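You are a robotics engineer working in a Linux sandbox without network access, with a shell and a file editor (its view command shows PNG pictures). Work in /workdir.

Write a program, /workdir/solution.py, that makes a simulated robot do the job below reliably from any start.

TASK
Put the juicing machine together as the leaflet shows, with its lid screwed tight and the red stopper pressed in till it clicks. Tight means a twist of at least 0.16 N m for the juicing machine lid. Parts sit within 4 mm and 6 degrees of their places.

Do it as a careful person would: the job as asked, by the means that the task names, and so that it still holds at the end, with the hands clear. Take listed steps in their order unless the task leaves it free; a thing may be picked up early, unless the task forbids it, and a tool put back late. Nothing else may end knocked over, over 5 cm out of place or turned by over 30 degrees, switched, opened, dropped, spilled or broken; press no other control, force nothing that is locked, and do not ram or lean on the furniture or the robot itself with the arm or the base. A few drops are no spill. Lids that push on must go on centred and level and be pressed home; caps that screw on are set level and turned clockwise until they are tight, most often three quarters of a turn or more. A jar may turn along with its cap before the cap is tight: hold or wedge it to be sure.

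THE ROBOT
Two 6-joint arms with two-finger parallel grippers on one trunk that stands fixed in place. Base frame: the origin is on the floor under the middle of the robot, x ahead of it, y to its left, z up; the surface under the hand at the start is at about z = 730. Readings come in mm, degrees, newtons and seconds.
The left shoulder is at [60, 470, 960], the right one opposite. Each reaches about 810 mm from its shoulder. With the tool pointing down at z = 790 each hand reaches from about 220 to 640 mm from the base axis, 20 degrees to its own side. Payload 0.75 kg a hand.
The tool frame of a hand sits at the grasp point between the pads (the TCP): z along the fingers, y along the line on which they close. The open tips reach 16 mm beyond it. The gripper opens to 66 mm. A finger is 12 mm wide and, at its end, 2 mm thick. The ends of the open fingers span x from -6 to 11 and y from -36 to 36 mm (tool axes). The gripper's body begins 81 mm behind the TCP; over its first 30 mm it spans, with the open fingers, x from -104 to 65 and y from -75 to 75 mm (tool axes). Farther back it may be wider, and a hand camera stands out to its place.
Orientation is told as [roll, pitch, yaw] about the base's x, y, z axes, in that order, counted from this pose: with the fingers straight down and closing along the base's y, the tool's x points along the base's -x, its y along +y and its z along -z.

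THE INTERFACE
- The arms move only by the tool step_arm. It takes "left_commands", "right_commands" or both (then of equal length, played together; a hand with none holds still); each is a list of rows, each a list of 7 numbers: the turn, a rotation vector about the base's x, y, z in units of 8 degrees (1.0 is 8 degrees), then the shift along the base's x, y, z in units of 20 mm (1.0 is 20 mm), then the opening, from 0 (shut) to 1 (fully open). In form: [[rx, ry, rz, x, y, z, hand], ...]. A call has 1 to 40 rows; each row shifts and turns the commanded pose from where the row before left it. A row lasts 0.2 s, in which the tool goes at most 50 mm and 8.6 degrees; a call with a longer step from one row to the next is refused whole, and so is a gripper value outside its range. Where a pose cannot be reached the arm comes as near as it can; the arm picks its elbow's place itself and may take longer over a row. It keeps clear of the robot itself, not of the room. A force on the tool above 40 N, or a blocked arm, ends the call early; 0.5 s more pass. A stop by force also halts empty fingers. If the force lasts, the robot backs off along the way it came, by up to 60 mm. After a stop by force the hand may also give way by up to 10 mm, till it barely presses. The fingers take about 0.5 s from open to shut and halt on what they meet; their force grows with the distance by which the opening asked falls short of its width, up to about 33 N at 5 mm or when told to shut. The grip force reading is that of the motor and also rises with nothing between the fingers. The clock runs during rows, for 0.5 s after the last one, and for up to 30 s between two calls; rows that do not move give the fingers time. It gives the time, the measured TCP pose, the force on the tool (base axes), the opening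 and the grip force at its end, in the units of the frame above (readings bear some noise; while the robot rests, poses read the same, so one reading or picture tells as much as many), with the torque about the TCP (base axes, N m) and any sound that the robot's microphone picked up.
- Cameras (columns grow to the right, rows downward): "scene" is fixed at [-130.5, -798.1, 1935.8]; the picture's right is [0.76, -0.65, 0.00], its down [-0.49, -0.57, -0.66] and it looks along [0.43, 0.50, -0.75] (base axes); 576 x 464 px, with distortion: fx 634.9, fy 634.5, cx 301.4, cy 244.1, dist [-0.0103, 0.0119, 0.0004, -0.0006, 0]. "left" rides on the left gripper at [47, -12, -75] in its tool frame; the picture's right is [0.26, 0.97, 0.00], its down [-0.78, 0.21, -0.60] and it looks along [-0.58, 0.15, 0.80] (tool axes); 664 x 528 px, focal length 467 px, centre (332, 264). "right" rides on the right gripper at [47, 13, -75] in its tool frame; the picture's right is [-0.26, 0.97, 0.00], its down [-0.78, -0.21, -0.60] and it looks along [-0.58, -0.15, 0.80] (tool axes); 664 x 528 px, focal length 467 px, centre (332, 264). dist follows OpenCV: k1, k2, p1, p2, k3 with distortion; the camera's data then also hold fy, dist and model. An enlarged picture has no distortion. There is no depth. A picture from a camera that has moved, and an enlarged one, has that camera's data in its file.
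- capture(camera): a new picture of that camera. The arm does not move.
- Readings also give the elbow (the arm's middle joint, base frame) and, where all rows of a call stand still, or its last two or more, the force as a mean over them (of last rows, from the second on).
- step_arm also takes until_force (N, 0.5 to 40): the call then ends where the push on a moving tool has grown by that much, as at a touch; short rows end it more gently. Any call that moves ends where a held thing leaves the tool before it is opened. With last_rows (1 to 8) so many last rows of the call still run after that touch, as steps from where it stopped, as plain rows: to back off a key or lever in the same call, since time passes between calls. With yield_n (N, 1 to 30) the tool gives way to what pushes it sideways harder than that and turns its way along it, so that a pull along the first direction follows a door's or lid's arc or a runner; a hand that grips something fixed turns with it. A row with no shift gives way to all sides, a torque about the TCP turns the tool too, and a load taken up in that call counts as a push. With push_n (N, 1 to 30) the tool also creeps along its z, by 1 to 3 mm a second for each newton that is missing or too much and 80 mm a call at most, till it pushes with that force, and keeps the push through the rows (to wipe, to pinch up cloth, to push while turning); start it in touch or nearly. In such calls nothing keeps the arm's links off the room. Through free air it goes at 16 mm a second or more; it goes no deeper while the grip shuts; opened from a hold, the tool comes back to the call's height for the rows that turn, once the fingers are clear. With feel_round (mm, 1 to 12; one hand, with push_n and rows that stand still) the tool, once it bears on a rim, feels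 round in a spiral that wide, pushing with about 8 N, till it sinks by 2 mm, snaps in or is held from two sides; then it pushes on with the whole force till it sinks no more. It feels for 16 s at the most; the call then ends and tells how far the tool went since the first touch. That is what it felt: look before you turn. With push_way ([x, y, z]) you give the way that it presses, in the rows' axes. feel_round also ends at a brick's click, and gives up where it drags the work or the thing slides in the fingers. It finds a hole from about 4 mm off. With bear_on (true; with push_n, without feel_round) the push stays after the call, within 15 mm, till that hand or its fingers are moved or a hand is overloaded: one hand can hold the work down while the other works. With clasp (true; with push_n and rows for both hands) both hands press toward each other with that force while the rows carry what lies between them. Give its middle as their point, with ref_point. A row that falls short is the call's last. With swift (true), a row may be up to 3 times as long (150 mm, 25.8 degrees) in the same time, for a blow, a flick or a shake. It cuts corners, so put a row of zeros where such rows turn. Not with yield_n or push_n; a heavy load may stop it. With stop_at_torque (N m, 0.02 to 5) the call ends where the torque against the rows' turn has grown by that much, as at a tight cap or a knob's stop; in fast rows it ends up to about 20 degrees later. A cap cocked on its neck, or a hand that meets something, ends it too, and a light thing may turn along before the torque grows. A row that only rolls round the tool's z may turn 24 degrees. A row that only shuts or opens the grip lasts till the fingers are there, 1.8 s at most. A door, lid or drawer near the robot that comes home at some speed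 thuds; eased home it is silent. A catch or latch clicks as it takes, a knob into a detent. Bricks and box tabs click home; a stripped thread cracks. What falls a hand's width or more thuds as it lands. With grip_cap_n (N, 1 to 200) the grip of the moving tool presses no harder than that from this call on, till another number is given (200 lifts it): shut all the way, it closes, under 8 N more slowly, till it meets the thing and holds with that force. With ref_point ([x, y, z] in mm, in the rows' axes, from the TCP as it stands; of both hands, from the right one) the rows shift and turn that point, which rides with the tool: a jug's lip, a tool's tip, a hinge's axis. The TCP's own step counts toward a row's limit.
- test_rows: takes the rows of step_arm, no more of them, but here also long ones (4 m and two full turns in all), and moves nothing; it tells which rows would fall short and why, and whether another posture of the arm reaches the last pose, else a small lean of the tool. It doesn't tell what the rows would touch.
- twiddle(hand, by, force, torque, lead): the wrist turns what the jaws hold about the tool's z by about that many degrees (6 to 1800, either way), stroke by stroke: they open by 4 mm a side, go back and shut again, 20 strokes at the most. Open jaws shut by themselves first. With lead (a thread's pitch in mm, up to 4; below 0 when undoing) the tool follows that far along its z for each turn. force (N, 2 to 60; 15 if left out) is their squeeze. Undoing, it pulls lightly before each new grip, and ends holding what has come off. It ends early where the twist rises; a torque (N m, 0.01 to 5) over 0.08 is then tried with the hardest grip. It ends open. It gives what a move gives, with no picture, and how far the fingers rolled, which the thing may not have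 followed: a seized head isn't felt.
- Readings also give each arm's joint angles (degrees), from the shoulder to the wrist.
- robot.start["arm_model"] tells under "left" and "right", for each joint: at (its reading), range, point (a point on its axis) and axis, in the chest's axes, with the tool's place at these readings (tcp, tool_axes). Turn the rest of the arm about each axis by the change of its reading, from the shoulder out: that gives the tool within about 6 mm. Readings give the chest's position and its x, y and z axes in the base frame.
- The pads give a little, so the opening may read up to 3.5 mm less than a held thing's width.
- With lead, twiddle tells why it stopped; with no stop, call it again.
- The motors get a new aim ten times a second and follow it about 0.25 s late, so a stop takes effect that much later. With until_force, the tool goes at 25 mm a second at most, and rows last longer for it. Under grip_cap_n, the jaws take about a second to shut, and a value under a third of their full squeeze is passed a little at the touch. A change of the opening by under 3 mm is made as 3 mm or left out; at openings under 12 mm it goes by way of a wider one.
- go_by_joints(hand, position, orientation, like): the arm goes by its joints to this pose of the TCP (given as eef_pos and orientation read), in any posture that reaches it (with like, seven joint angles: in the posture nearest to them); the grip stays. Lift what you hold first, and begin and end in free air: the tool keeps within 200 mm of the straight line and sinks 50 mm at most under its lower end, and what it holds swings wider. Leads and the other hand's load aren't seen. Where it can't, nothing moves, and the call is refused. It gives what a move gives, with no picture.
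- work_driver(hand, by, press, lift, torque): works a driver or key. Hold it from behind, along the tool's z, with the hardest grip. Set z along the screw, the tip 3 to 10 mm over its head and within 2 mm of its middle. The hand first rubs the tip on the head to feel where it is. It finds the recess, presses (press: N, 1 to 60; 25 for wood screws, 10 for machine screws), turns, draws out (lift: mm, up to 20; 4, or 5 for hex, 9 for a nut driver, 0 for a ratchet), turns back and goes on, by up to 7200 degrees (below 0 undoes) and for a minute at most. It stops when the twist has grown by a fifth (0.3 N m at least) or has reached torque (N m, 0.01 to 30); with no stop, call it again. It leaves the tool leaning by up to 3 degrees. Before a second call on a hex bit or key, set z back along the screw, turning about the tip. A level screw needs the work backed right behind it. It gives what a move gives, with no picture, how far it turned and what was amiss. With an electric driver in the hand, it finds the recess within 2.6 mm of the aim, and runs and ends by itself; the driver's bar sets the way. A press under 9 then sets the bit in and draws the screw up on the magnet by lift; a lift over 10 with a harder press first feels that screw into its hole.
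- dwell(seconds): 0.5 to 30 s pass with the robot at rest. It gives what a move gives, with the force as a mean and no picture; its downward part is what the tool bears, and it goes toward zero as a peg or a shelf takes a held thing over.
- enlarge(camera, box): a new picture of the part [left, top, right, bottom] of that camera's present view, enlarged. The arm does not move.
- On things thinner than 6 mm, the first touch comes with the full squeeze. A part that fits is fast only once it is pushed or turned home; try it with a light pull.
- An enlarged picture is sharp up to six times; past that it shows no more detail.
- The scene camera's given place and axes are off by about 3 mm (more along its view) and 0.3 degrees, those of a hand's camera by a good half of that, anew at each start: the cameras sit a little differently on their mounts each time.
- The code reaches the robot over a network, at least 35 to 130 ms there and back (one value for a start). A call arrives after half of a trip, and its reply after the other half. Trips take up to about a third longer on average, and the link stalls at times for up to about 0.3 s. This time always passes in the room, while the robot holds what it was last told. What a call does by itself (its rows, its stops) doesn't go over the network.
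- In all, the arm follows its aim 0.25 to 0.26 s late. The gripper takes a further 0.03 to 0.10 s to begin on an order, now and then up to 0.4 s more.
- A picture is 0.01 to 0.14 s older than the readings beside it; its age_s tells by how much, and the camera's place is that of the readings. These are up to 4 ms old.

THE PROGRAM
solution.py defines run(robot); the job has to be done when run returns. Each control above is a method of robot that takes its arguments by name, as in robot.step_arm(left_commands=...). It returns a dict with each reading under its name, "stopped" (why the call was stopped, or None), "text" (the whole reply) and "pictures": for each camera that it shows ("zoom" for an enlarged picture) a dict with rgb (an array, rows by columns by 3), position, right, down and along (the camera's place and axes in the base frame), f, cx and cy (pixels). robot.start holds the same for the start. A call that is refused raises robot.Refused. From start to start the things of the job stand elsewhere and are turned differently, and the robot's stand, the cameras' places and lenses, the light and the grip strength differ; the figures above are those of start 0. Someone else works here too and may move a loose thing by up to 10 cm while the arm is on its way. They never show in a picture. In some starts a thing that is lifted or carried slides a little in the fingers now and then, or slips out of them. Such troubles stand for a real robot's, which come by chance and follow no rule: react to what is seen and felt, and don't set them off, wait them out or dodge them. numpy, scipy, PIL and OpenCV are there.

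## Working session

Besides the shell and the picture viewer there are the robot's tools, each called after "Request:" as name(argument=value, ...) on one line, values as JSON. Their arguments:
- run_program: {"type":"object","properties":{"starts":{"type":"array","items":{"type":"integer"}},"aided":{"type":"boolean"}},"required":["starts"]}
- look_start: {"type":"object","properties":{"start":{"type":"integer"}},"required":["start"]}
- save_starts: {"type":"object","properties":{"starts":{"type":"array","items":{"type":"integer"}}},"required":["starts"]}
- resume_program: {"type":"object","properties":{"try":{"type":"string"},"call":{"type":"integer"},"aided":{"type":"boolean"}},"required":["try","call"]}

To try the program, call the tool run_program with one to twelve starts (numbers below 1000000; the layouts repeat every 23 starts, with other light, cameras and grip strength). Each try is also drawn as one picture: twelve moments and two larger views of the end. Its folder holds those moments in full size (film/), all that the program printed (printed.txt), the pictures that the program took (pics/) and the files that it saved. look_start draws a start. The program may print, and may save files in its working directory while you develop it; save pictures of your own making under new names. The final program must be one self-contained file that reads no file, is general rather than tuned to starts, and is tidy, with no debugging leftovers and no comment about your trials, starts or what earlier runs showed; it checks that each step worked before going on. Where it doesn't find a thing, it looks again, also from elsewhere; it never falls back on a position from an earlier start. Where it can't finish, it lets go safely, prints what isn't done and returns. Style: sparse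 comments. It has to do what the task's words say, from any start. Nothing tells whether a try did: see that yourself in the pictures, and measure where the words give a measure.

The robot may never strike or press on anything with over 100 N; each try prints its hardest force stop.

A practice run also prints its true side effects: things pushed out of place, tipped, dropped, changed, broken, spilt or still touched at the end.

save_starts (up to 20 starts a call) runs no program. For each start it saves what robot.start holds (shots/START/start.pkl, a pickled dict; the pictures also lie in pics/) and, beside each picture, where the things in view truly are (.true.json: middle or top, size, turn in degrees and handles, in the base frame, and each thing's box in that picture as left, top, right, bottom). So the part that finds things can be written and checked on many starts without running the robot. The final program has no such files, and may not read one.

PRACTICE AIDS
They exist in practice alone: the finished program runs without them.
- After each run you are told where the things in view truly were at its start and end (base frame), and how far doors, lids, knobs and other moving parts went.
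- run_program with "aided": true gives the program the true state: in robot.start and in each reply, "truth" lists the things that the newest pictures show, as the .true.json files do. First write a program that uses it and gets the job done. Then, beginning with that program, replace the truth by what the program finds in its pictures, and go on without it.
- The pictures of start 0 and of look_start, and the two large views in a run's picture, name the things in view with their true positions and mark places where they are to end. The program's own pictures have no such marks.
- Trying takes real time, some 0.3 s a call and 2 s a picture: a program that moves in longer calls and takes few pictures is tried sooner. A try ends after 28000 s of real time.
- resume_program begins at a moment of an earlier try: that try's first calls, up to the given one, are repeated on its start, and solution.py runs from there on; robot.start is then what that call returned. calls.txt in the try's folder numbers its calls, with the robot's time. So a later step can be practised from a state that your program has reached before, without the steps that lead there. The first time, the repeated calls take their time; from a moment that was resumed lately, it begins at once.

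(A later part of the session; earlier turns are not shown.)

```bash
cd /workdir/dev; cat p5_motion.py p6_find.py
```

```text
# ---------------------------------------------------------------- moving

CAMERA = Shape([Hull(box((30, 65), (-25, 25), (-100, -65)))])
LEAFLET = Shape([Hull(box((205, 210), (-260, 220), (0, 260)))])
SKIN_STEP = 5.0
EASY_RANGE = JOINT_RANGE + [(10, -10), (10, -10), (17, -10), (10, -10), (10, -10), (10, -10)]
OUT_OF_REACH = "out of reach"
STIFFNESS = np.array([1170, 2400, 3700, 1100, 3000, 170])  # N mm for each degree that a joint lags


class Failure(Exception):
    """A step did not work out."""


def length_of(start, end):
    twist = twist_between(start, end)
    return max(norm(twist[:3]), norm(twist[3:]) / DEG * 5)


def beyond(across, above):
    """The distance from a block, given how far a point lies past its side and past its top."""
    return np.hypot(np.maximum(across, 0), np.maximum(above, 0)) + np.minimum(np.maximum(across, above), 0)


class Space:
    """The room as one arm has to mind it, with its jaws at some gap and with some load."""

    def __init__(self, world, arm, ignore=(), gap=None, busy=()):
        self.arm, other = arm, world.other(arm)
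        fine = [(body.shape, body.pose) for body in world.known()
                if body not in ignore and body.parent is not arm and "tray" not in body.name]
        coarse = [] if other in ignore else other.solids() + [solid for pose in busy for solid in other.solids(pose)]
        tray = world.things["left tray"]
        if tray.local is not None:
            coarse.append((LEAFLET, tray.pose))
        self.tree = cKDTree(np.concatenate([carry(pose, shape.skin(SKIN_STEP)) for shape, pose in fine]
                                           + [carry(pose, shape.skin(14.0)) for shape, pose in coarse]),
                            balanced_tree=False, compact_nodes=False)
        gap = arm.gap if gap is None else gap
        self.hand = np.concatenate([shape.skin(7.0) + (0, side * gap / 2, 0) for side, shape in FINGERS.items()]
                                   + [PALM.skin(11.0), CAMERA.skin(11.0)])
        if arm.load and arm.load not in ignore:
            self.hand = np.r_[self.hand, carry(arm.load.local, arm.load.shape.skin(8.0))]

    def clearance(self, joints, enough=30.0):
        frames = self.arm.chain(np.atleast_2d(joints))
        points = np.concatenate([skin @ pose[:, :3, :3].transpose(0, 2, 1) + pose[:, None, :3, 3]
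                                 for skin, pose in ((self.hand, frames[5]), (LINK.skin(25.0), frames[3]))], 1)
        distance = self.tree.query(points, distance_upper_bound=enough)[0]
        x, y, z = np.moveaxis(points, 2, 0)
        stand, pedestal = beyond(x - 177, z - 837), beyond(np.hypot(x - 60, np.abs(y) - 470) - 120, z - 880)
        return np.minimum(np.min([distance, z - TABLE + 3, stand, pedestal], axis=(0, 2)), enough)

    def cost(self, *stations, margin=16.0):
        """How awkward each way of working is, given the tool poses that it takes; infinite if it cannot be done."""
        slack = np.min([self.arm.slack(poses) for poses in stations], axis=0)
        cost = np.where(slack > 2, (np.maximum(14 - slack, 0) / 5) ** 2, np.inf)
        fit = np.isfinite(cost)
        if fit.any():
            clear = np.min([self.clearance(self.arm.joints(poses[fit]), margin) for poses in stations], axis=0)
            squeeze = ((margin - clear) / 5) ** 2 + np.maximum(margin - 11 - clear, 0) ** 2
            cost[fit] += np.where(clear > margin - 14, squeeze, np.inf)
        return cost

    def swept(self, start, end):
        count = int((np.abs(end - start) * (10, 10, 8, 3, 4, 2.2)).max() / 18) + 2
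        return np.linspace(start, end, count)

    def way_out(self, joints, margin):
        """Joint angles that lead straight out of a tight spot, as far as that helps."""
        arm, pose = self.arm, self.arm.chain(joints)[5]
        best = self.clearance(joints, margin)[0], joints[None]
        inward = unit((arm.shoulder - pose[:3, 3]) * (1, 1, 0))
        for way in (UP, -pose[:3, 2], unit(UP + 0.4 * inward), inward):
            if best[0] >= margin:
                break
            poses = shifted(pose, np.arange(0, 170, 12)[:, None] * way)
            path = arm.joints(poses)
            clear = self.clearance(path, margin)
            usable = np.cumprod((clear > clear[0] - 2) & (arm.slack(poses) > min(arm.slack(pose) - 1, 7)))
            last = (clear * usable).argmax()
            if clear[last] > best[0] + 1:
                best = clear[last], path[:last + 1]
        return best[1]

    def route(self, start, end, rng, margin):
        """Joint angles from start to end along which everything keeps clear; None if there are none."""
        arm = self.arm
        leaving, entering = self.way_out(start, margin), self.way_out(end, margin)
        start, end = leaving[-1], entering[-1]
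        ends = self.clearance([start, end], margin)
        between = arm.chain(start + rng.choice([0, 0, 0.25, 0.5, 0.75, 1, 1], (90, 1)) * (end - start))[5]
        back = between[:, :3, 3] - arm.shoulder
        back = -back / np.linalg.norm(back, axis=1)[:, None] * (1, 1, 0) * rng.random((90, 1)) ** 2 * 220
        detours = arm.joints(shifted(between, back + UP * rng.random((90, 1)) ** 1.5 * 260 + rng.normal(0, 20, (90, 3))))
        detours = np.clip(detours - arm.offsets, *EASY_RANGE.T) + arm.offsets
        nodes = np.r_[[start, end], detours[self.clearance(detours, margin) >= margin]]
        cost = np.linalg.norm((nodes[:, None] - nodes) * (3, 3, 2, 1, 1, 0.7), axis=2) + 8
        passed = {}
        for _ in range(250):
            before = dijkstra(cost, indices=1, return_predecessors=True)[1]
            if before[0] < 0:
                break
            path = [0]
            while path[-1] != 1:
                path.append(before[path[-1]])
            for i, j in zip(path, path[1:]):
                if (i, j) not in passed:
                    sweep = self.swept(nodes[i], nodes[j])
                    steps = np.arange(len(sweep))
                    needed = np.minimum(ends[0] - 1.5 + 2 * steps if i == 0 else margin,
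                                        ends[1] - 1.5 + 2 * steps[::-1] if j == 1 else margin)
                    passed[i, j] = (self.clearance(sweep, margin) >= np.minimum(needed, margin)).all()
                if not passed[i, j]:
                    cost[i, j] = cost[j, i] = 0
                    break
            else:
                legs = [self.swept(nodes[i], nodes[j])[1:] for i, j in zip(path, path[1:])]
                return np.concatenate([leaving[1:], *legs, entering[-2::-1]])
        return None


class Mover:
    """Moves the hands to true poses."""

    def __init__(self, world):
        self.world, self.robot = world, world.robot

    def play(self, arm, rows, **options):
        self.world.seen.clear()
        for first in range(0, len(rows), 40):
            reply = self.robot.step_arm(**{arm.name + "_commands": rows[first:first + 40]}, **options)
            self.world.note(reply)
            if OUT_OF_REACH in reply["text"]:
                reply = dict(reply, stopped=OUT_OF_REACH)
            if reply["stopped"]:
                break
        return reply

    def command(self, arm, aims, rest=1, **options):
        """Sends the joints' aims, one a row, and notes how far the joints end up behind the last one."""
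        poses = arm.chain(np.r_[[arm.joints(arm.read) + arm.lag], aims] + arm.sag)[5]
        steps = [twist_between(*pair) for pair in zip(poses, poses[1:])] + [np.zeros(6)] * rest
        reply = self.play(arm, [[*(step[3:] / DEG / 8).tolist(), *(step[:3] / 20).tolist(), arm.opening]
                                for step in steps], **options)
        arm.lag = np.zeros(6) if reply["stopped"] else aims[-1] - arm.joints(arm.read)
        return reply

    def drive(self, arm, path, touching=False, **options):
        """Goes through these joint readings, aiming each joint ahead by what its friction holds back."""
        start, lag, aims = arm.joints(arm.read), arm.lag, []
        steps = np.diff(np.r_[[start], path], axis=0)
        for joints, step in zip(path, steps):
            wrist = arm.chain(joints)[4][:2, 3] - arm.shoulder[:2]
            band = np.array([0.1, 0.33 + 0.001 * norm(wrist), 0.3, 0.18, 0.2, 0.1])
            lag = np.clip(lag + 6 * step, -band, band)
            aims.append(joints + lag)
        reply = self.command(arm, aims, **options)
        held_up = touching and arm.read[2, 3] > arm.chain(path[-1])[5][2, 3] + 0.5
        if not held_up and not reply["stopped"]:
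            # A joint that went one way all along lags by its whole friction band; the rest is sag.
            moved = arm.joints(arm.read) - start
            one_way = (np.abs(moved) > 0.15) & (np.abs(steps).sum(0) < np.abs(steps.sum(0)) + 0.2)
            lag = np.where(one_way, np.sign(moved) * band, np.clip(arm.lag, -band, band))
            arm.sag, arm.lag = arm.sag + arm.lag - lag, lag
        return reply

    def strain(self, arm, pose, force, rows=4):
        """Aims beyond the pose by as much as it takes to exert this force there."""
        now = arm.joints(arm.read)
        lag = arm.joints(arm.reading_for(pose)) - now + force @ arm.jacobian()[:3] / DEG / STIFFNESS
        lag[0] = np.clip(lag[0], -6.5, 6.5)
        rows = max(rows, int(np.abs(lag - arm.lag).max() / 1.5) + 1)
        return self.command(arm, now + np.linspace(arm.lag, lag, rows + 1)[1:])

    def follow(self, arm, poses, speed, **options):
        """Leads the hand through the poses, gently at both ends; speed is in mm a second."""
        path = [arm.read] + [arm.reading_for(pose) for pose in poses]
        marks = np.cumsum([0] + [length_of(a, b) + 1e-6 for a, b in zip(path, path[1:])])
        count = int(marks[-1] / (0.2 * speed)) + 1
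        if count > 2:
            count += 2
        pace = np.minimum(np.minimum(np.arange(count), np.arange(count)[::-1]) + 1, 3)
        joints = []
        for place in np.interp(np.cumsum(pace) / pace.sum() * marks[-1], marks, np.arange(len(path))):
            i = min(int(place), len(path) - 2)
            joints.append(arm.joints(twisted(path[i], twist_between(path[i], path[i + 1]) * (place - i))))
        return self.drive(arm, joints, **options)

    def straight(self, arm, pose, speed=80.0, **options):
        count = int(length_of(arm.pose, pose) / 25) + 1
        twist = twist_between(arm.pose, pose)
        return self.follow(arm, [twisted(arm.pose, twist * (i + 1) / count) for i in range(count)], speed, **options)

    def nudge(self, arm, pose, point, **options):
        """A short move that gets one point right, and spares the large joints small steps as they stick."""
        weigh = lever(point - arm.place) / spread(0.2, 0.7)[:, None]
        rates, miss = weigh @ arm.jacobian(), weigh @ twist_between(arm.pose, pose)
        moving = np.abs(np.linalg.solve(rates, miss)) >= (0.15, 0.7, 0, 0, 0, 0)
        change = np.linalg.lstsq(rates * moving, miss, rcond=1e-6)[0]
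        change /= max(np.abs(change).max() / 8, 1)
        steps = np.linspace(0, change, int(np.abs(change).max() / 2.5) + 2)[1:]
        return self.drive(arm, arm.joints(arm.read) + steps, **options)

    def reach(self, arm, pose, within=1.0, point=None, speed=80.0):
        """Goes straight to the pose, and corrects what the soft joints leave over."""
        if arm.slack(pose) < -3:
            raise Failure(f"the {arm.name} hand cannot reach so far")
        local = np.zeros(3) if point is None else carry(inverse(arm.pose), point)
        if length_of(arm.pose, pose) > 15:
            self.check(arm, self.straight(arm, pose, speed))
        for limit in within + np.array([0, 0, 0, 0, 0.8, 1.6, 2.4]):
            miss = norm((carry(pose, local) - carry(arm.pose, local)) * (1, 1, 0.5))
            if miss < limit and norm(twist_between(arm.pose, pose)[3:]) / DEG < 1 + limit / 2:
                return
            if norm(arm.force) > 22:
                self.relax(arm)
                raise Failure(f"the {arm.name} hand meets something")
            self.check(arm, self.nudge(arm, pose, carry(arm.pose, local)))
        if norm(arm.place - pose[:3, 3]) > 7:
            raise Failure(f"the {arm.name} hand falls short")

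    def travel(self, arm, pose):
        """Goes to the pose round whatever is in the way, the slower the narrower the way is."""
        space = Space(self.world, arm)
        for margin in (18, 18, 13, 13, 9):
            joints = space.route(arm.joints(arm.pose), arm.joints(pose), self.world.rng, margin)
            if joints is not None:
                arm.sag = (arm.sag + SAG) / 2
                reply = self.follow(arm, list(arm.chain(joints)[5]), margin * (7 if arm.load else 9))
                if reply["stopped"] != OUT_OF_REACH:
                    return self.check(arm, reply)
        raise Failure(f"no free way for the {arm.name} hand")

    def check(self, arm, reply):
        if reply["stopped"]:
            raise Failure(f"the {arm.name} arm was {reply['stopped']}")

    def relax(self, arm):
        """Takes back whatever push the arm exerts, so that it does not spring when let free."""
        self.strain(arm, arm.pose, np.zeros(3), 2)

    def roll(self, arm, step, count, lead=0.0, **options):
        """Turns the upright hand clockwise by some steps of its last joint; it sinks by the lead for each degree."""
        rate = np.linalg.solve(arm.jacobian(), [0, 0, -lead, 0, 0, 0]) + (0, 0, 0, 0, 0, 1)
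        aims = arm.joints(arm.read) + arm.lag + np.arange(1, count + 1)[:, None] * step * rate
        return self.command(arm, aims, **options)

    def jaws(self, arm, gap, **options):
        arm.opening = float(np.clip(gap / FULL_GAP, 0, 1))
        return self.play(arm, [[0] * 6 + [arm.opening]] * 2, **options)


def viewpoint(arm, target, heading, dip, distance):
    """The tool pose from which the hand's camera sees the target between the open fingers."""
    axes = about("z", heading) @ about("y", dip - 60) @ DOWN_POSE
    sight = axes @ unit((-0.5, 0.13 * arm.side, 0.866))
    return frame(target - distance * sight - axes @ (47, -12 * arm.side, -75), axes)
# ---------------------------------------------------------------- finding things

# Colours as log green, log red over green and log green over blue.
PAINT = {"beaker": (5.1, -0.08, 0.0), "cup": (4.2, -0.05, -0.02), "sieve": (4.8, 0.6, 0.7), "bowl": (4.7, -0.13, -0.03),
         "seal": (4.8, 0.6, 0.7), "cage": (4.85, -0.37, 0.5), "strainer": (4.3, -0.04, -0.02), "auger": (4.3, 0.31, 0.26),
         "lid": (4.6, -0.1, -0.03), "hopper": (5.25, 0.0, 0.06), "pusher": (4.15, -0.03, -0.01),
         "stopper": (4.15, 1.1, 0.03), "left tray": (4.85, -0.28, 0.0), "right tray": (4.85, -0.28, 0.0)}
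KEYED = ("base", "bowl", "left tray", "right tray")
# The tilts at which a part can rest, the usual one first.
POSTURES = {"beaker": (0, 86), "cup": (0, 86), "seal": (0, 88), "cage": (0, 88), "strainer": (0, 73), "auger": (0, 84),
            "lid": (0, 124), "hopper": (0, 61), "pusher": (0, 83), "stopper": (90, 180)}


class View:
    """A picture kept together with the pose that its camera had beside an anchor, a thing at rest."""

    def __init__(self, world, picture, anchor):
        self.picture, self.anchor = picture, anchor
        self.local = inverse(anchor.pose) @ picture.camera.pose
        level = np.log(cv2.blur(picture.rgb, (3, 3)).astype(np.float32) + 12)
        self.tint = np.dstack([level[..., 1], level[..., 0] - level[..., 1], level[..., 1] - level[..., 2]])
        cells = np.moveaxis(np.indices(picture.size // 8 + 1), 0, 2).reshape(-1, 2) * 8 + 4
        far = self.eye[:3, 3] + 3000 * picture.rays(self.eye, cells)
        hidden = np.any([shape.hides(pose, self.eye[:3, 3], far)
                         for arm in world.arms.values() for shape, pose in arm.solids()], axis=0)
        self.free = ~hidden.reshape(picture.size // 8 + 1)

    @property
    def eye(self):
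        return self.anchor.pose @ self.local

    def sample(self, poses, points):
        pixels, depth = self.picture.project(self.eye, points @ poses[:, :3, :3].transpose(0, 2, 1) + poses[:, None, :3, 3])
        whole = np.clip(pixels, 0, self.picture.size - 1).astype(np.int32)
        return pixels, whole, self.picture.inside(pixels) & (depth > 40) & self.free[whole[..., 0] // 8, whole[..., 1] // 8]

    def evidence(self, body, poses, coarse):
        """How well the body would explain the picture at each pose, and how much of it would show."""
        shape, rng = body.shape, np.random.default_rng(0)
        score, shown = np.zeros((2, len(poses)))
        middles, depth = self.picture.project(self.eye, poses[:, :3, :3] @ shape.middle + poses[:, :3, 3])
        chosen = (depth > 60) & self.picture.inside(middles, -40)
        if not chosen.any():
            return score, shown
        poses = poses[chosen]
        eyes = np.einsum("nji,nj->ni", poses[:, :3, :3], self.eye[:3, 3] - poses[:, :3, 3])
        if body.name not in KEYED:
            poses = poses @ spun(np.arctan2(eyes[:, 1], eyes[:, 0]) / DEG)
            eyes = np.c_[np.hypot(eyes[:, 0], eyes[:, 1]), 0 * eyes[:, 0], eyes[:, 2]]
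        eye = np.median(eyes, axis=0)
        points, tangents, _ = shape.edges(eye, shape.size / 20)
        seen = rng.permutation(np.flatnonzero(~shape.hides(frame(), eye, points)))[:50 if coarse else 250]
        pixels, _, free = self.sample(poses, points[seen])
        along = self.sample(poses, points[seen] + tangents[seen])[0] - pixels
        blur = (3 if self.picture.f / np.median(depth[chosen]) < 1.3 else 6) if coarse else 1.5
        edge = self.picture.match(pixels, along[..., ::-1] * (1, -1), blur) * (blur / 1.5) ** 0.5
        score[chosen], shown[chosen] = (edge * free).mean(1), free.mean(1)
        if body.name in PAINT:
            points = rng.permutation(shape.skin(SKIN_STEP))[:120]
            _, whole, free = self.sample(poses, points[~shape.hides(frame(), eye, points)][:16 if coarse else 60])
            tolerance = np.r_[0.45, 0.09 + 0.2 * np.abs(PAINT[body.name][1:])]
            off = ((self.tint[whole[..., 1], whole[..., 0]] - PAINT[body.name]) / tolerance) ** 2
            weight = {"stopper": 1.5, "seal": 0.6}.get(body.name, 0.3)
            score[chosen] += weight * ((np.exp(-0.5 * off.sum(2)) - 0.3) * free).mean(1)
        return score, shown


def postures(body):
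    return POSTURES.get(body.name, (0,))


def resting(body, tilt=None):
    """The body's pose over the point on which it rests."""
    tilt = postures(body)[0] if tilt is None else tilt
    pose = frame(axes=about("y", tilt)) @ frame(-UP * body.shape.middle)
    return shifted(pose, -UP * carry(pose, body.shape.corners)[:, 2].min())


def floor_under(world, points):
    height = np.full(len(points), TABLE)
    for tray in (world.things["left tray"], world.things["right tray"]):
        if tray.local is not None:
            height[(np.abs(carry(inverse(tray.pose), points)[:, :2]) < (172, 157)).all(1)] = TRAY
    return height


def grid(xs, ys, step, turns=(0,)):
    return np.stack(np.meshgrid(np.arange(*xs, step), np.arange(*ys, step), turns), 3).reshape(-1, 3)


def likeliest(world, body, views, xs, ys, tilt=None):
    """The resting pose within these bounds that best explains the views."""
    large, posture = body.name == "base" or "tray" in body.name, resting(body, tilt)
    lying = 45 < tilt_of(posture) < 135
    if large:
        heading = 0 if body.local is None else bearing(body.pose[:3, 0])
        spots = grid(xs, ys, 6.0, heading + np.arange(-6, 7, 3))
        rounds = [(6, 2, range(-4, 5)), (2, 1, (-0.5, 0, 0.5))]
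    elif lying:
        spots = grid(xs, ys, 6.0, range(0, 360, 45))
        rounds = [(12, 3, range(0, 360, 15)), (3, 1, (-8, -4, 0, 4, 8))]
    else:
        spots = grid(xs, ys, 5.0)
        rounds = [(6, 1.5, [0])] + [(0, 1, range(0, 360, 2)), (2, 1, (-2, -1, 0, 1, 2))] * (body.name in KEYED)

    def rate(spots, coarse):
        points = spots * (1, 1, 0)
        points[:, 2] = TABLE if large else floor_under(world, points)
        poses, scores = frame(points, about("z", spots[:, 2])) @ posture, np.zeros(len(spots))
        for group in [spots[:, 2] == angle for angle in np.unique(spots[:, 2])] if lying else [slice(None)]:
            score, shown = np.sum([view.evidence(body, poses[group], coarse) for view in views], axis=0)
            scores[group] = score / (shown + 0.6)
        return scores, poses

    if not large:
        behind = carry(inverse(world.things["left tray"].pose), spots * (1, 1, 0)) - LEAFLET.corners.min(0)
        spots = spots[(behind[:, 0] < -10) | (behind[:, 1] < 0)]
    for other in world.known():
        if other is not body and "tray" not in other.name and not other.parent and not large:
            centre = other.middle if other.lying else other.place
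            taken = np.linalg.norm(spots[:, :2] - centre[:2], axis=1) < min(other.shape.radius, 60)
            if other.name == "base":
                taken |= (np.abs(carry(inverse(other.pose), spots * (1, 1, 0))[:, :2] + (90, 0)) < (60, 115)).all(1)
            spots = spots[~taken]
    rough, results = rate(spots, True)[0], []
    for _ in range(3):
        spot = spots[rough.argmax()]
        rough[np.linalg.norm((spots - spot)[:, :2], axis=1) < 20] = -1
        for reach, step, turns in rounds:
            near = spot + grid((-reach, reach + 0.1), (-reach, reach + 0.1), step, turns)
            scores, poses = rate(near, False)
            spot = near[scores.argmax()]
        results.append((poses[scores.argmax()], scores.max()))
    return max(results, key=lambda result: result[1])[0]
```

```bash
cd /workdir/dev; cat p4_world.py p2_shapes.py
```

```text
# ---------------------------------------------------------------- what is where

UPPER_ARM, FOREARM, WRIST = 305.9, 300.0, 200.0
JOINT_RANGE = np.array([(-170, 170), (-85, 78), (19, 160), (-168, 168), (20, 122), (-171, 171)])
SAG = np.array([0, -0.6, 0.15, 0, -1.0, 0])
FULL_GAP = 66.0
STRAY = spread(1.3, 0.25)
SEEN, FOUND = 0.25, 0.35


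class Body:
    """A thing or camera with an estimated pose. Its six unknowns are a twist in its parent's axes."""

    def __init__(self, world, name, shape=None):
        self.name, self.shape = name, shape
        self.unknowns = world.allot(self, 6)
        self.parent = self.local = None
        self.vague = self.fallen = False

    @property
    def pose(self):
        return self.parent.pose @ self.local if self.parent else self.local

    @property
    def place(self):
        return self.pose[:3, 3]

    @property
    def middle(self):
        return carry(self.pose, self.shape.middle)

    @property
    def lying(self):
        return tilt_of(self.pose) > 45

    def slope(self):
        """How the pose in the room moves with the unknowns of the whole world."""
        if not self.parent:
            return self.unknowns
        above = self.parent.pose
        return both(above[:3, :3]) @ self.unknowns + lever(self.place - above[:3, 3]) @ self.parent.slope()

    def absorb(self, change):
        if self.local is not None:
            self.local = twisted(self.local, self.unknowns @ change)


class Arm:
    """An arm whose joints are off their readings by fixed angles, and whose hand strays a little besides.

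    Each joint's aim is its reading plus the lag, which friction or a push takes up, plus the sag.
    """

    def __init__(self, world, name, side):
        self.name, self.side = name, side
        self.shoulder = np.array([60.0, 470.0 * side, 960.0])
        self.unknowns = world.allot(self, 12)
        self.offsets, self.stray, self.lag = np.zeros((3, 6))
        self.sag, self.read, self.pose, self.load = SAG, None, None, None
        self.gap, self.opening = FULL_GAP, 1.0

    def joints(self, poses):
        wrist = poses[..., :3, 3] - WRIST * poses[..., :3, 2] - self.shoulder
        cos = ((wrist ** 2).sum(-1) - UPPER_ARM ** 2 - FOREARM ** 2) / (2 * UPPER_ARM * FOREARM)
        bend = np.arccos(np.clip(cos, -1, 1))
        lift = np.arctan2(np.hypot(wrist[..., 0], wrist[..., 1]), wrist[..., 2]) \
            - np.arctan2(FOREARM * np.sin(bend), UPPER_ARM + FOREARM * np.cos(bend))
        waist = np.arctan2(wrist[..., 1], wrist[..., 0])
        rest = about("y", -(lift + bend) / DEG) @ about("z", -waist / DEG) @ poses[..., :3, :3]
        return np.stack([waist, lift, bend, np.arctan2(rest[..., 1, 2], rest[..., 0, 2]),
                         np.arccos(np.clip(rest[..., 2, 2], -1, 1)),
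                         np.arctan2(rest[..., 2, 1], -rest[..., 2, 0])], -1) / DEG

    def chain(self, joints):
        """The frames after each of the six joints; the last one is the tool's."""
        frames, pose = [], frame(self.shoulder)
        for i, length in enumerate((0, 0, UPPER_ARM, 0, FOREARM, WRIST)):
            pose = pose @ frame((0, 0, length), about("zyyzyz"[i], joints[..., i]))
            frames.append(pose)
        return frames

    def refresh(self):
        self.frames = self.chain(self.joints(self.read) + self.offsets)
        self.pose = twisted(self.frames[5], self.stray)
        self.place = self.pose[:3, 3]

    def reading_for(self, pose):
        return self.chain(self.joints(twisted(pose, -self.stray)) - self.offsets)[5]

    def slack(self, poses):
        """Degrees left to the nearest joint limit; below zero the pose is out of reach."""
        joints = self.joints(poses) - self.offsets
        return np.minimum(joints - JOINT_RANGE[:, 0], JOINT_RANGE[:, 1] - joints).min(-1)

    def jacobian(self):
        axes = np.array([pose[:3, i] for pose, i in zip(self.frames, (2, 1, 1, 2, 1, 2))])
        arms = self.place - np.array([pose[:3, 3] for pose in self.frames])
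        return np.r_[np.cross(axes, arms).T, axes.T] * DEG

    def slope(self):
        return np.c_[self.jacobian(), np.eye(6)] @ self.unknowns

    def absorb(self, change):
        change = self.unknowns @ change
        self.offsets, self.stray = self.offsets + change[:6], self.stray + change[6:]
        self.refresh()

    def solids(self, pose=None):
        pose, frames = (self.pose, self.frames) if pose is None else (pose, self.chain(self.joints(pose)))
        fingers = [(shape, pose @ frame((0, side * self.gap / 2, 0))) for side, shape in FINGERS.items()]
        return fingers + [(PALM, pose), (LINK, frames[3]), (LINK, frames[1])]


class World:
    """The Kalman filter over arms, cameras and things, and the looks that feed it."""
    UNKNOWNS = 2 * 12 + (3 + len(SHAPES) + 1) * 6

    def __init__(self, robot):
        self.robot, self.rng = robot, np.random.default_rng(0)
        self.members, self.used, self.heard, self.seen = [], 0, "", set()
        self.covariance = np.zeros((self.UNKNOWNS, self.UNKNOWNS))
        self.arms = {name: Arm(self, name, side) for name, side in (("left", 1), ("right", -1))}
        self.things = {name: Body(self, name, shape) for name, shape in SHAPES.items() if name != "tray"}
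        self.things.update({name: Body(self, name, SHAPES["tray"]) for name in ("left tray", "right tray")})
        self.cameras = {name: Body(self, name) for name in ("scene", "left", "right")}
        self.lenses = {name: Picture(robot.start["pictures"][name]) for name in self.cameras}
        self.note(robot.start)
        self.put(self.cameras["scene"], self.lenses["scene"].pose, np.r_[3, 3, 6, np.full(3, 0.3 * DEG)])
        for name, arm in self.arms.items():
            self.add_noise(arm.unknowns.T, np.r_[1.2, 1.0, 1.2, 2.6, 2.0, 3.5, STRAY])
            mount = arm.pose @ inverse(arm.read) @ self.lenses[name].pose
            self.put(self.cameras[name], mount, np.r_[1.5, 1.5, 3, np.full(3, 0.17 * DEG)], arm)
        self.mounts = {name: camera.local for name, camera in self.cameras.items()}

    def allot(self, member, count):
        self.members.append(member)
        self.used += count
        return np.eye(self.UNKNOWNS)[self.used - count:self.used]

    def other(self, arm):
        return next(other for other in self.arms.values() if other is not arm)

    def add_noise(self, ways, sigma):
        self.covariance += (ways * sigma) @ (ways * sigma).T

    def absorb(self, change):
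        for member in self.members:
            member.absorb(change)

    def note(self, reply):
        self.heard += str(reply.get("heard", ""))
        for name, arm in self.arms.items():
            if name + "_eef_pos" in reply:
                axes = Rotation.from_euler("xyz", reply[name + "_orientation"], degrees=True).as_matrix()
                arm.gap, arm.force = reply[name + "_finger_gap"], np.array(reply[name + "_force"])
                self.moved(arm, frame(reply[name + "_eef_pos"], axes @ DOWN_POSE))

    def moved(self, arm, read):
        if arm.read is not None:
            way = norm(twist_between(arm.read, read) / spread(200, 50))
            kept = np.exp(-way)
            fading = np.eye(self.UNKNOWNS) - (1 - kept) * arm.unknowns[6:].T @ arm.unknowns[6:]
            self.covariance = fading @ self.covariance @ fading.T
            self.add_noise(arm.unknowns.T, np.r_[np.full(6, 0.03 * np.sqrt(way)), STRAY * np.sqrt(1 - kept ** 2)])
            arm.stray = arm.stray * kept
        arm.read = read
        arm.refresh()

    def put(self, body, pose, sigma, parent=None):
        """Starts the estimate of a body afresh."""
        body.parent, body.local = parent, inverse(parent.pose) @ pose if parent else pose
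        others = np.eye(self.UNKNOWNS) - body.unknowns.T @ body.unknowns
        self.covariance = others @ self.covariance @ others
        self.loosen(body, sigma)

    def loosen(self, body, sigma, pivot=None):
        """Adds doubt in the axes and about the origin of the pivot, a pose in the body's parent."""
        pivot = body.local if pivot is None else pivot
        body.vague = body.vague or max(sigma[:3]) >= 1
        self.add_noise(body.unknowns.T @ lever(body.local[:3, 3] - pivot[:3, 3]) @ both(pivot[:3, :3]), sigma)

    def relative_slope(self, body, other):
        if not other:
            return body.slope()
        return both(other.pose[:3, :3]).T @ (body.slope() - lever(body.place - other.place) @ other.slope())

    def attach(self, body, parent):
        """From now on the body rides with the parent; None is the room."""
        pose, slope = body.pose, self.relative_slope(body, parent)
        change = np.eye(self.UNKNOWNS) + body.unknowns.T @ (slope - body.unknowns)
        self.covariance = change @ self.covariance @ change.T
        body.parent, body.local = parent, inverse(parent.pose) @ pose if parent else pose

    def clicked(self):
        return "click" in self.heard or "snap" in self.heard

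    def known(self):
        return [body for body in self.things.values() if body.local is not None]

    def screens(self):
        return [(body.shape, body.pose) for body in self.known()] + sum((a.solids() for a in self.arms.values()), [])

    def shoot(self, name, point=None, width=None):
        """A new picture; with a point, enlarged until it is that wide there."""
        lens, reply = self.lenses[name], None
        if point is not None:
            pixel, depth = lens.project(self.cameras[name].pose, point)
            half = lens.size / 2 * np.clip(width * lens.f / max(depth, 1) / lens.size[1], 1 / 6, 1)
            if half[0] < 0.4 * lens.size[0]:
                pixel = np.clip(pixel, half, lens.size - half)
                reply = self.robot.enlarge(camera=name, box=[int(v) for v in np.r_[pixel - half, pixel + half]])
        picture = Picture(reply["pictures"]["zoom"] if reply else self.robot.capture(camera=name)["pictures"][name])
        picture.camera = self.cameras[name]
        if name in self.arms:
            self.moved(self.arms[name], picture.pose @ inverse(self.mounts[name]))
        return picture

    def edges(self, picture, bodies):
        edges = Edges(picture, picture.camera.pose, [(body.shape, body.pose) for body in bodies], self.screens())
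        motion = edges.by_eye @ picture.camera.slope()
        for owner, body in enumerate(bodies):
            mine = edges.owner == owner
            motion[mine] += edges.by_body[mine] @ body.slope()
        return edges, motion

    def fit(self, picture, bodies):
        """Updates the filter from the edges of these bodies. Returns the share found for each that should show."""
        edges, motion = self.edges(picture, bodies)
        missed = {body: 0.0 for i, body in enumerate(bodies) if (edges.owner == i).sum() >= 12}
        if not missed:
            return {}
        scale = np.sqrt(np.abs(np.diag(self.covariance))) + 1e-5
        sizes, ways = np.linalg.eigh(self.covariance / np.outer(scale, scale))
        root = scale[:, None] * ways * np.sqrt(np.maximum(sizes, 0))
        flat = motion.reshape(-1, self.UNKNOWNS) @ root
        sizes, ways = np.linalg.eigh(flat.T @ flat)
        root = root @ ways[:, sizes > min(0.01, sizes.max() / 2)]
        motion, zero = motion @ root, np.zeros(root.shape[1])
        fits = sorted((settle(picture, edges, motion, start, zero)
                       for start in search(picture, edges, motion, self.rng)), key=lambda fit: -fit[3])
        values, information, support, merit = fits[0]
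        rate = np.einsum("ni,nik->nk", edges.normals, motion) / np.maximum(3, 1.2 * edges.scale)[:, None]
        rival = max([fit[3] for fit in fits if np.mean((rate @ (fit[0] - values)) ** 2) > 1], default=-9)
        contrast = np.array([body.shape.contrast for body in bodies])
        if (support / contrast[edges.owner]).mean() < 0.2 or merit < 3 or merit - rival < 0.1 * merit + 1:
            return missed
        self.absorb(root @ values)
        while np.abs(motion @ values).max() > 12 and information is not None:
            edges, motion = self.edges(picture, bodies)
            motion, zero = motion @ root, zero - values
            values, information, support, merit = settle(picture, edges, motion, 0 * zero, zero, (3, 2, 1.4, 1, 0.8), 8)
            self.absorb(root @ values)
        self.covariance -= root @ (np.eye(len(values)) - np.linalg.inv(information)) @ root.T
        return {body: support[edges.owner == i].mean() / contrast[i]
                for i, body in enumerate(bodies) if (edges.owner == i).sum() >= 12}

    def look(self, name, point=None, width=None):
        """Takes a picture and fits it: first all well-known things together, then the vague ones singly."""
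        self.picture = self.shoot(name, point, width)
        for body in self.known():
            self.loosen(body, spread(0.04, (0.02, 0.02, 0)))
        vague = sorted((body for body in self.known() if body.vague), key=lambda body: -body.shape.size)
        found = self.fit(self.picture, [body for body in self.known() if not body.vague])
        for body in vague:
            found.update(self.fit(self.picture, [body]))
            body.vague = found.get(body, 0) < SEEN
        self.seen.update(body for body in found if found[body] >= SEEN)
        return found
# ---------------------------------------------------------------- the parts

DECK = 140.0
JUICE_SIDE, PULP_SIDE = 215.0, 145.0
SPOUT_RADIUS, SPOUT_TOP = 109.5, 24.0
RING_RADIUS, PLATE_TOP = 125.3, 11.0


def tray_shape():
    solids, lines = [Hull(box((-174, 174), (-159, 159), (0, 4.5)))], []
    for angle, half, side in ((0, 175, 140), (90, 160, 155), (180, 175, 140), (270, 160, 155)):
        solids.append(Hull(box((half - 2.7, half - 0.3), (-side - 10, side + 10), (0, 8.7), angle)))
        lines += [box([half - inset], (-side, side), [z], angle) for inset, z in ((0, 9), (3, 9), (0, 0.5))]
    return Shape(solids, lines=lines)


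def base_shape():
    half = [(-153, 105), (-148, 117), (-136, 121.6), (-55, 121.6), (58.3, 62.8), (71, 47), (76.5, 22)]
    outline = half + [(x, -y) for x, y in half[::-1]]
    seats = [tuple(polar(RING_RADIUS, side)[:2]) for side in (JUICE_SIDE, PULP_SIDE)]
    solids = [Hull([(x, y, z) for x, y in outline for z in (0, 10)]),
              Lathe([(66, 10), (69.4, 22), (69.4, DECK), (9.6, DECK), (9.6, 156), (7.3, 157), (7.3, 183), (0, 186)]),
              Lathe([(69.4, DECK), (69.4, 156), (65, 156), (65, DECK)])]
    solids += [Lathe([(42.5, 10), (42.5, 15), (39, 15), (39, 10)], at) for at in seats]
    rings = [(69.6, 128.6), (7.7, 183.2), (10, 155.7)]
    rings += [(r, 156.1, 0, 0, *span) for r in (65.0, 69.5) for span in ((-132, 132), (158, 202))]
    rings += [(r, z, *at) for at in seats for r, z in ((42.4, 14.7), (39.4, 14.3))]
    lines = [[(x, y, z) for x, y in outline + outline[:1]] for z in (3.7, 9.8)]
    return Shape(solids, rings, [(71, 40, 70.8, 120), (7.6, 158, 7.6, 182), (10, 143, 10, 155)], lines)


def bowl_shape():
    pulp, juice = ((62, 115), (-10.5, 10.5), (1.2, 21.5), PULP_SIDE), ((62, 99), (-10.5, 10.5), (1.2, 16.5), JUICE_SIDE)
    x, y, _ = polar(SPOUT_RADIUS, JUICE_SIDE)
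    solids = [Lathe([(15.5, 0), (62.5, 0), (64.5, 85), (61.5, 85), (59, 5), (15.5, 5), (15.5, 0)], opaque=False),
              Hull(box(*pulp)), Hull(box(*juice)),
              Lathe([(7, 0), (11.5, 0), (11.5, SPOUT_TOP), (7, SPOUT_TOP), (7, 0)], (x, y))]
    rings = [(64.7, 84.7), (61.5, 85), (62.3, 0.8), (58.5, 5.3), (15.5, 2.7),
             (11.6, 24.2, x, y), (7.2, 24.1, x, y), (11.2, -0.5, x, y)]
    cones = [(62.5, 0, 64.5, 85), (11.5, 0, 11.5, 23, x, y)]
    return Shape(solids, rings, cones, box_edges(*pulp) + box_edges(*juice), contrast=0.6)


def cage_shape():
    hoops = [Lathe([(53, 52.5), (57.7, 52.5), (57.7, 62), (53, 61), (53, 52.5)]),
             Lathe([(47, 0), (55.7, 1), (55.7, 8), (47, 8), (47, 0)])]
    bars = Lathe([(54, 8), (56, 53)], opaque=False)
    rings = [(57.8, 62), (53, 60.8), (53.2, 52.5), (57.5, 52.3), (55.8, 8), (47, 8), (55.5, 1.6), (47.2, 0.3)]
    return Shape(hoops + [bars], rings)


CUP_PROFILE = [(0, 0), (36.5, 0), (43, 95), (40, 95), (33.7, 4), (0, 4)]
SHAPES = {
    "base": base_shape(),
    "beaker": Shape([Lathe(CUP_PROFILE, opaque=False)],
                    [(43, 95), (40, 95), (41.8, 72), (40.5, 51.8), (39, 29.8), (36.4, 0), (33.9, 4.5)],
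                    [(36.5, 0, 43, 95)], contrast=0.5),
    "cup": Shape([Lathe(CUP_PROFILE)], [(42.9, 95), (40, 95), (36.5, 0.5)], [(36.3, 0, 42.8, 95)]),
    "sieve": Shape([Lathe([(0, 0), (25, 0), (38, 17), (38.5, 26.5), (46, 26.5), (46, 31), (35.5, 31), (34, 18),
                           (23.5, 2.5), (0, 2.5)])],
                   [(46, 31), (35.5, 31.1), (45.8, 26.6), (34, 18), (38, 17), (25, 0)], [(25, 0, 37, 16)]),
    "bowl": bowl_shape(),
    "seal": Shape([Lathe([(10.5, 1.5), (15, 0), (15, 5), (18.6, 5), (19, 19), (10.5, 19), (10.5, 1.5)])],
                  [(19, 19), (10.5, 19.1), (18.6, 5), (10.7, 1.7)], [(18.8, 5, 19, 19)]),
    "cage": cage_shape(),
    "strainer": Shape([Lathe([(30, 0), (39, 1), (39, 8), (50.5, 67.5), (59, 67.5), (59.3, 74), (48.8, 74),
                              (47.5, 65.5), (37, 8), (30, 8), (30, 0)])],
                      [(59.3, 74), (48.8, 74), (58.8, 67.5), (47.5, 65.5), (38.7, 7.5), (39.2, 1.4)],
                      [(39.4, 8, 50.4, 67)]),
    "auger": Shape([Lathe([(0, 0), (26.4, 0), (33, 30), (34, 49.6), (20, 57.4), (10.8, 57.4), (10.7, 78), (0, 80)])],
                   [(10.7, 78), (10.9, 57.4), (34, 49.7), (27, 0.3)], [(10.9, 58, 10.9, 78)], contrast=0.75),
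    "lid": Shape([Lathe([(66, 0), (70.3, 0), (70.3, 15), (60, 14.8), (66, 0)]),
                  Lathe([(60, 14.8), (27, 15.5), (27, 81), (24, 81), (24, 12)], opaque=False)],
                 [(70.2, 15), (60, 14.8), (69.8, -0.5), (26.8, 79.8), (24, 80), (27, 15.5)], [(27, 15, 27, 80)],
                 contrast=0.85),
    "hopper": Shape([Lathe([(27.8, 1), (31.3, 0), (31, 17), (54.6, 43), (53, 44), (28, 18), (23, 17.5), (23, 14),
                            (28, 14), (27.8, 1)])],
                    [(54.6, 43.3), (22.8, 17.5), (31.4, 0.2), (27.8, 1)], [(31.3, 0, 31, 16), (30.6, 17, 54.5, 43)]),
    "pusher": Shape([Lathe([(0, 0), (21.3, 1), (21.3, 52), (27.6, 52), (28, 55.8), (14, 56.8), (16.8, 84.3),
                            (13, 89.7), (0, 90)])],
                    [(27.8, 56.2), (27.5, 51.5), (16.8, 84.3), (13, 89.7), (14, 56.8), (21.8, 1.8)],
                    [(21.3, 2, 21.3, 52), (14, 57, 16.9, 84)], contrast=0.85),
    "stopper": Shape([Lathe([(0, 0), (6.6, 0), (6.6, 14), (10.8, 14), (10.8, 29.5), (9, 31.4), (0, 31.4)])],
                     [(6.6, 0.4), (10.9, 14.1), (10.2, 31.5)], [(6.7, 1, 6.7, 14), (10.9, 14, 10.9, 30)]),
    "tray": tray_shape(),
}


def finger_shape(side):
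    sections = [(16, -6, 7, 0, 2.5), (-40, -23, 24, 5, 24), (-50, -27, 28, 6, 26), (-71, -20, 20, 7, 26)]
    return Shape([Hull([(x, side * y, z) for z, x0, x1, y0, y1 in sections for x in (x0, x1) for y in (y0, y1)], 2.0)])


FINGERS = {side: finger_shape(side) for side in (-1, 1)}
PALM = Shape([Hull(box((-22, 30), (-75, 75), (-100, -71)), 2.0), Hull(box((-42, 28), (-32, 32), (-215, -100)), 2.0),
              Hull(box((-118, -42), (-24, 24), (-152, -108)), 2.0)])
LINK = Shape([Hull(box((-28, 28), (-32, 32), (-20, 320)))])
```

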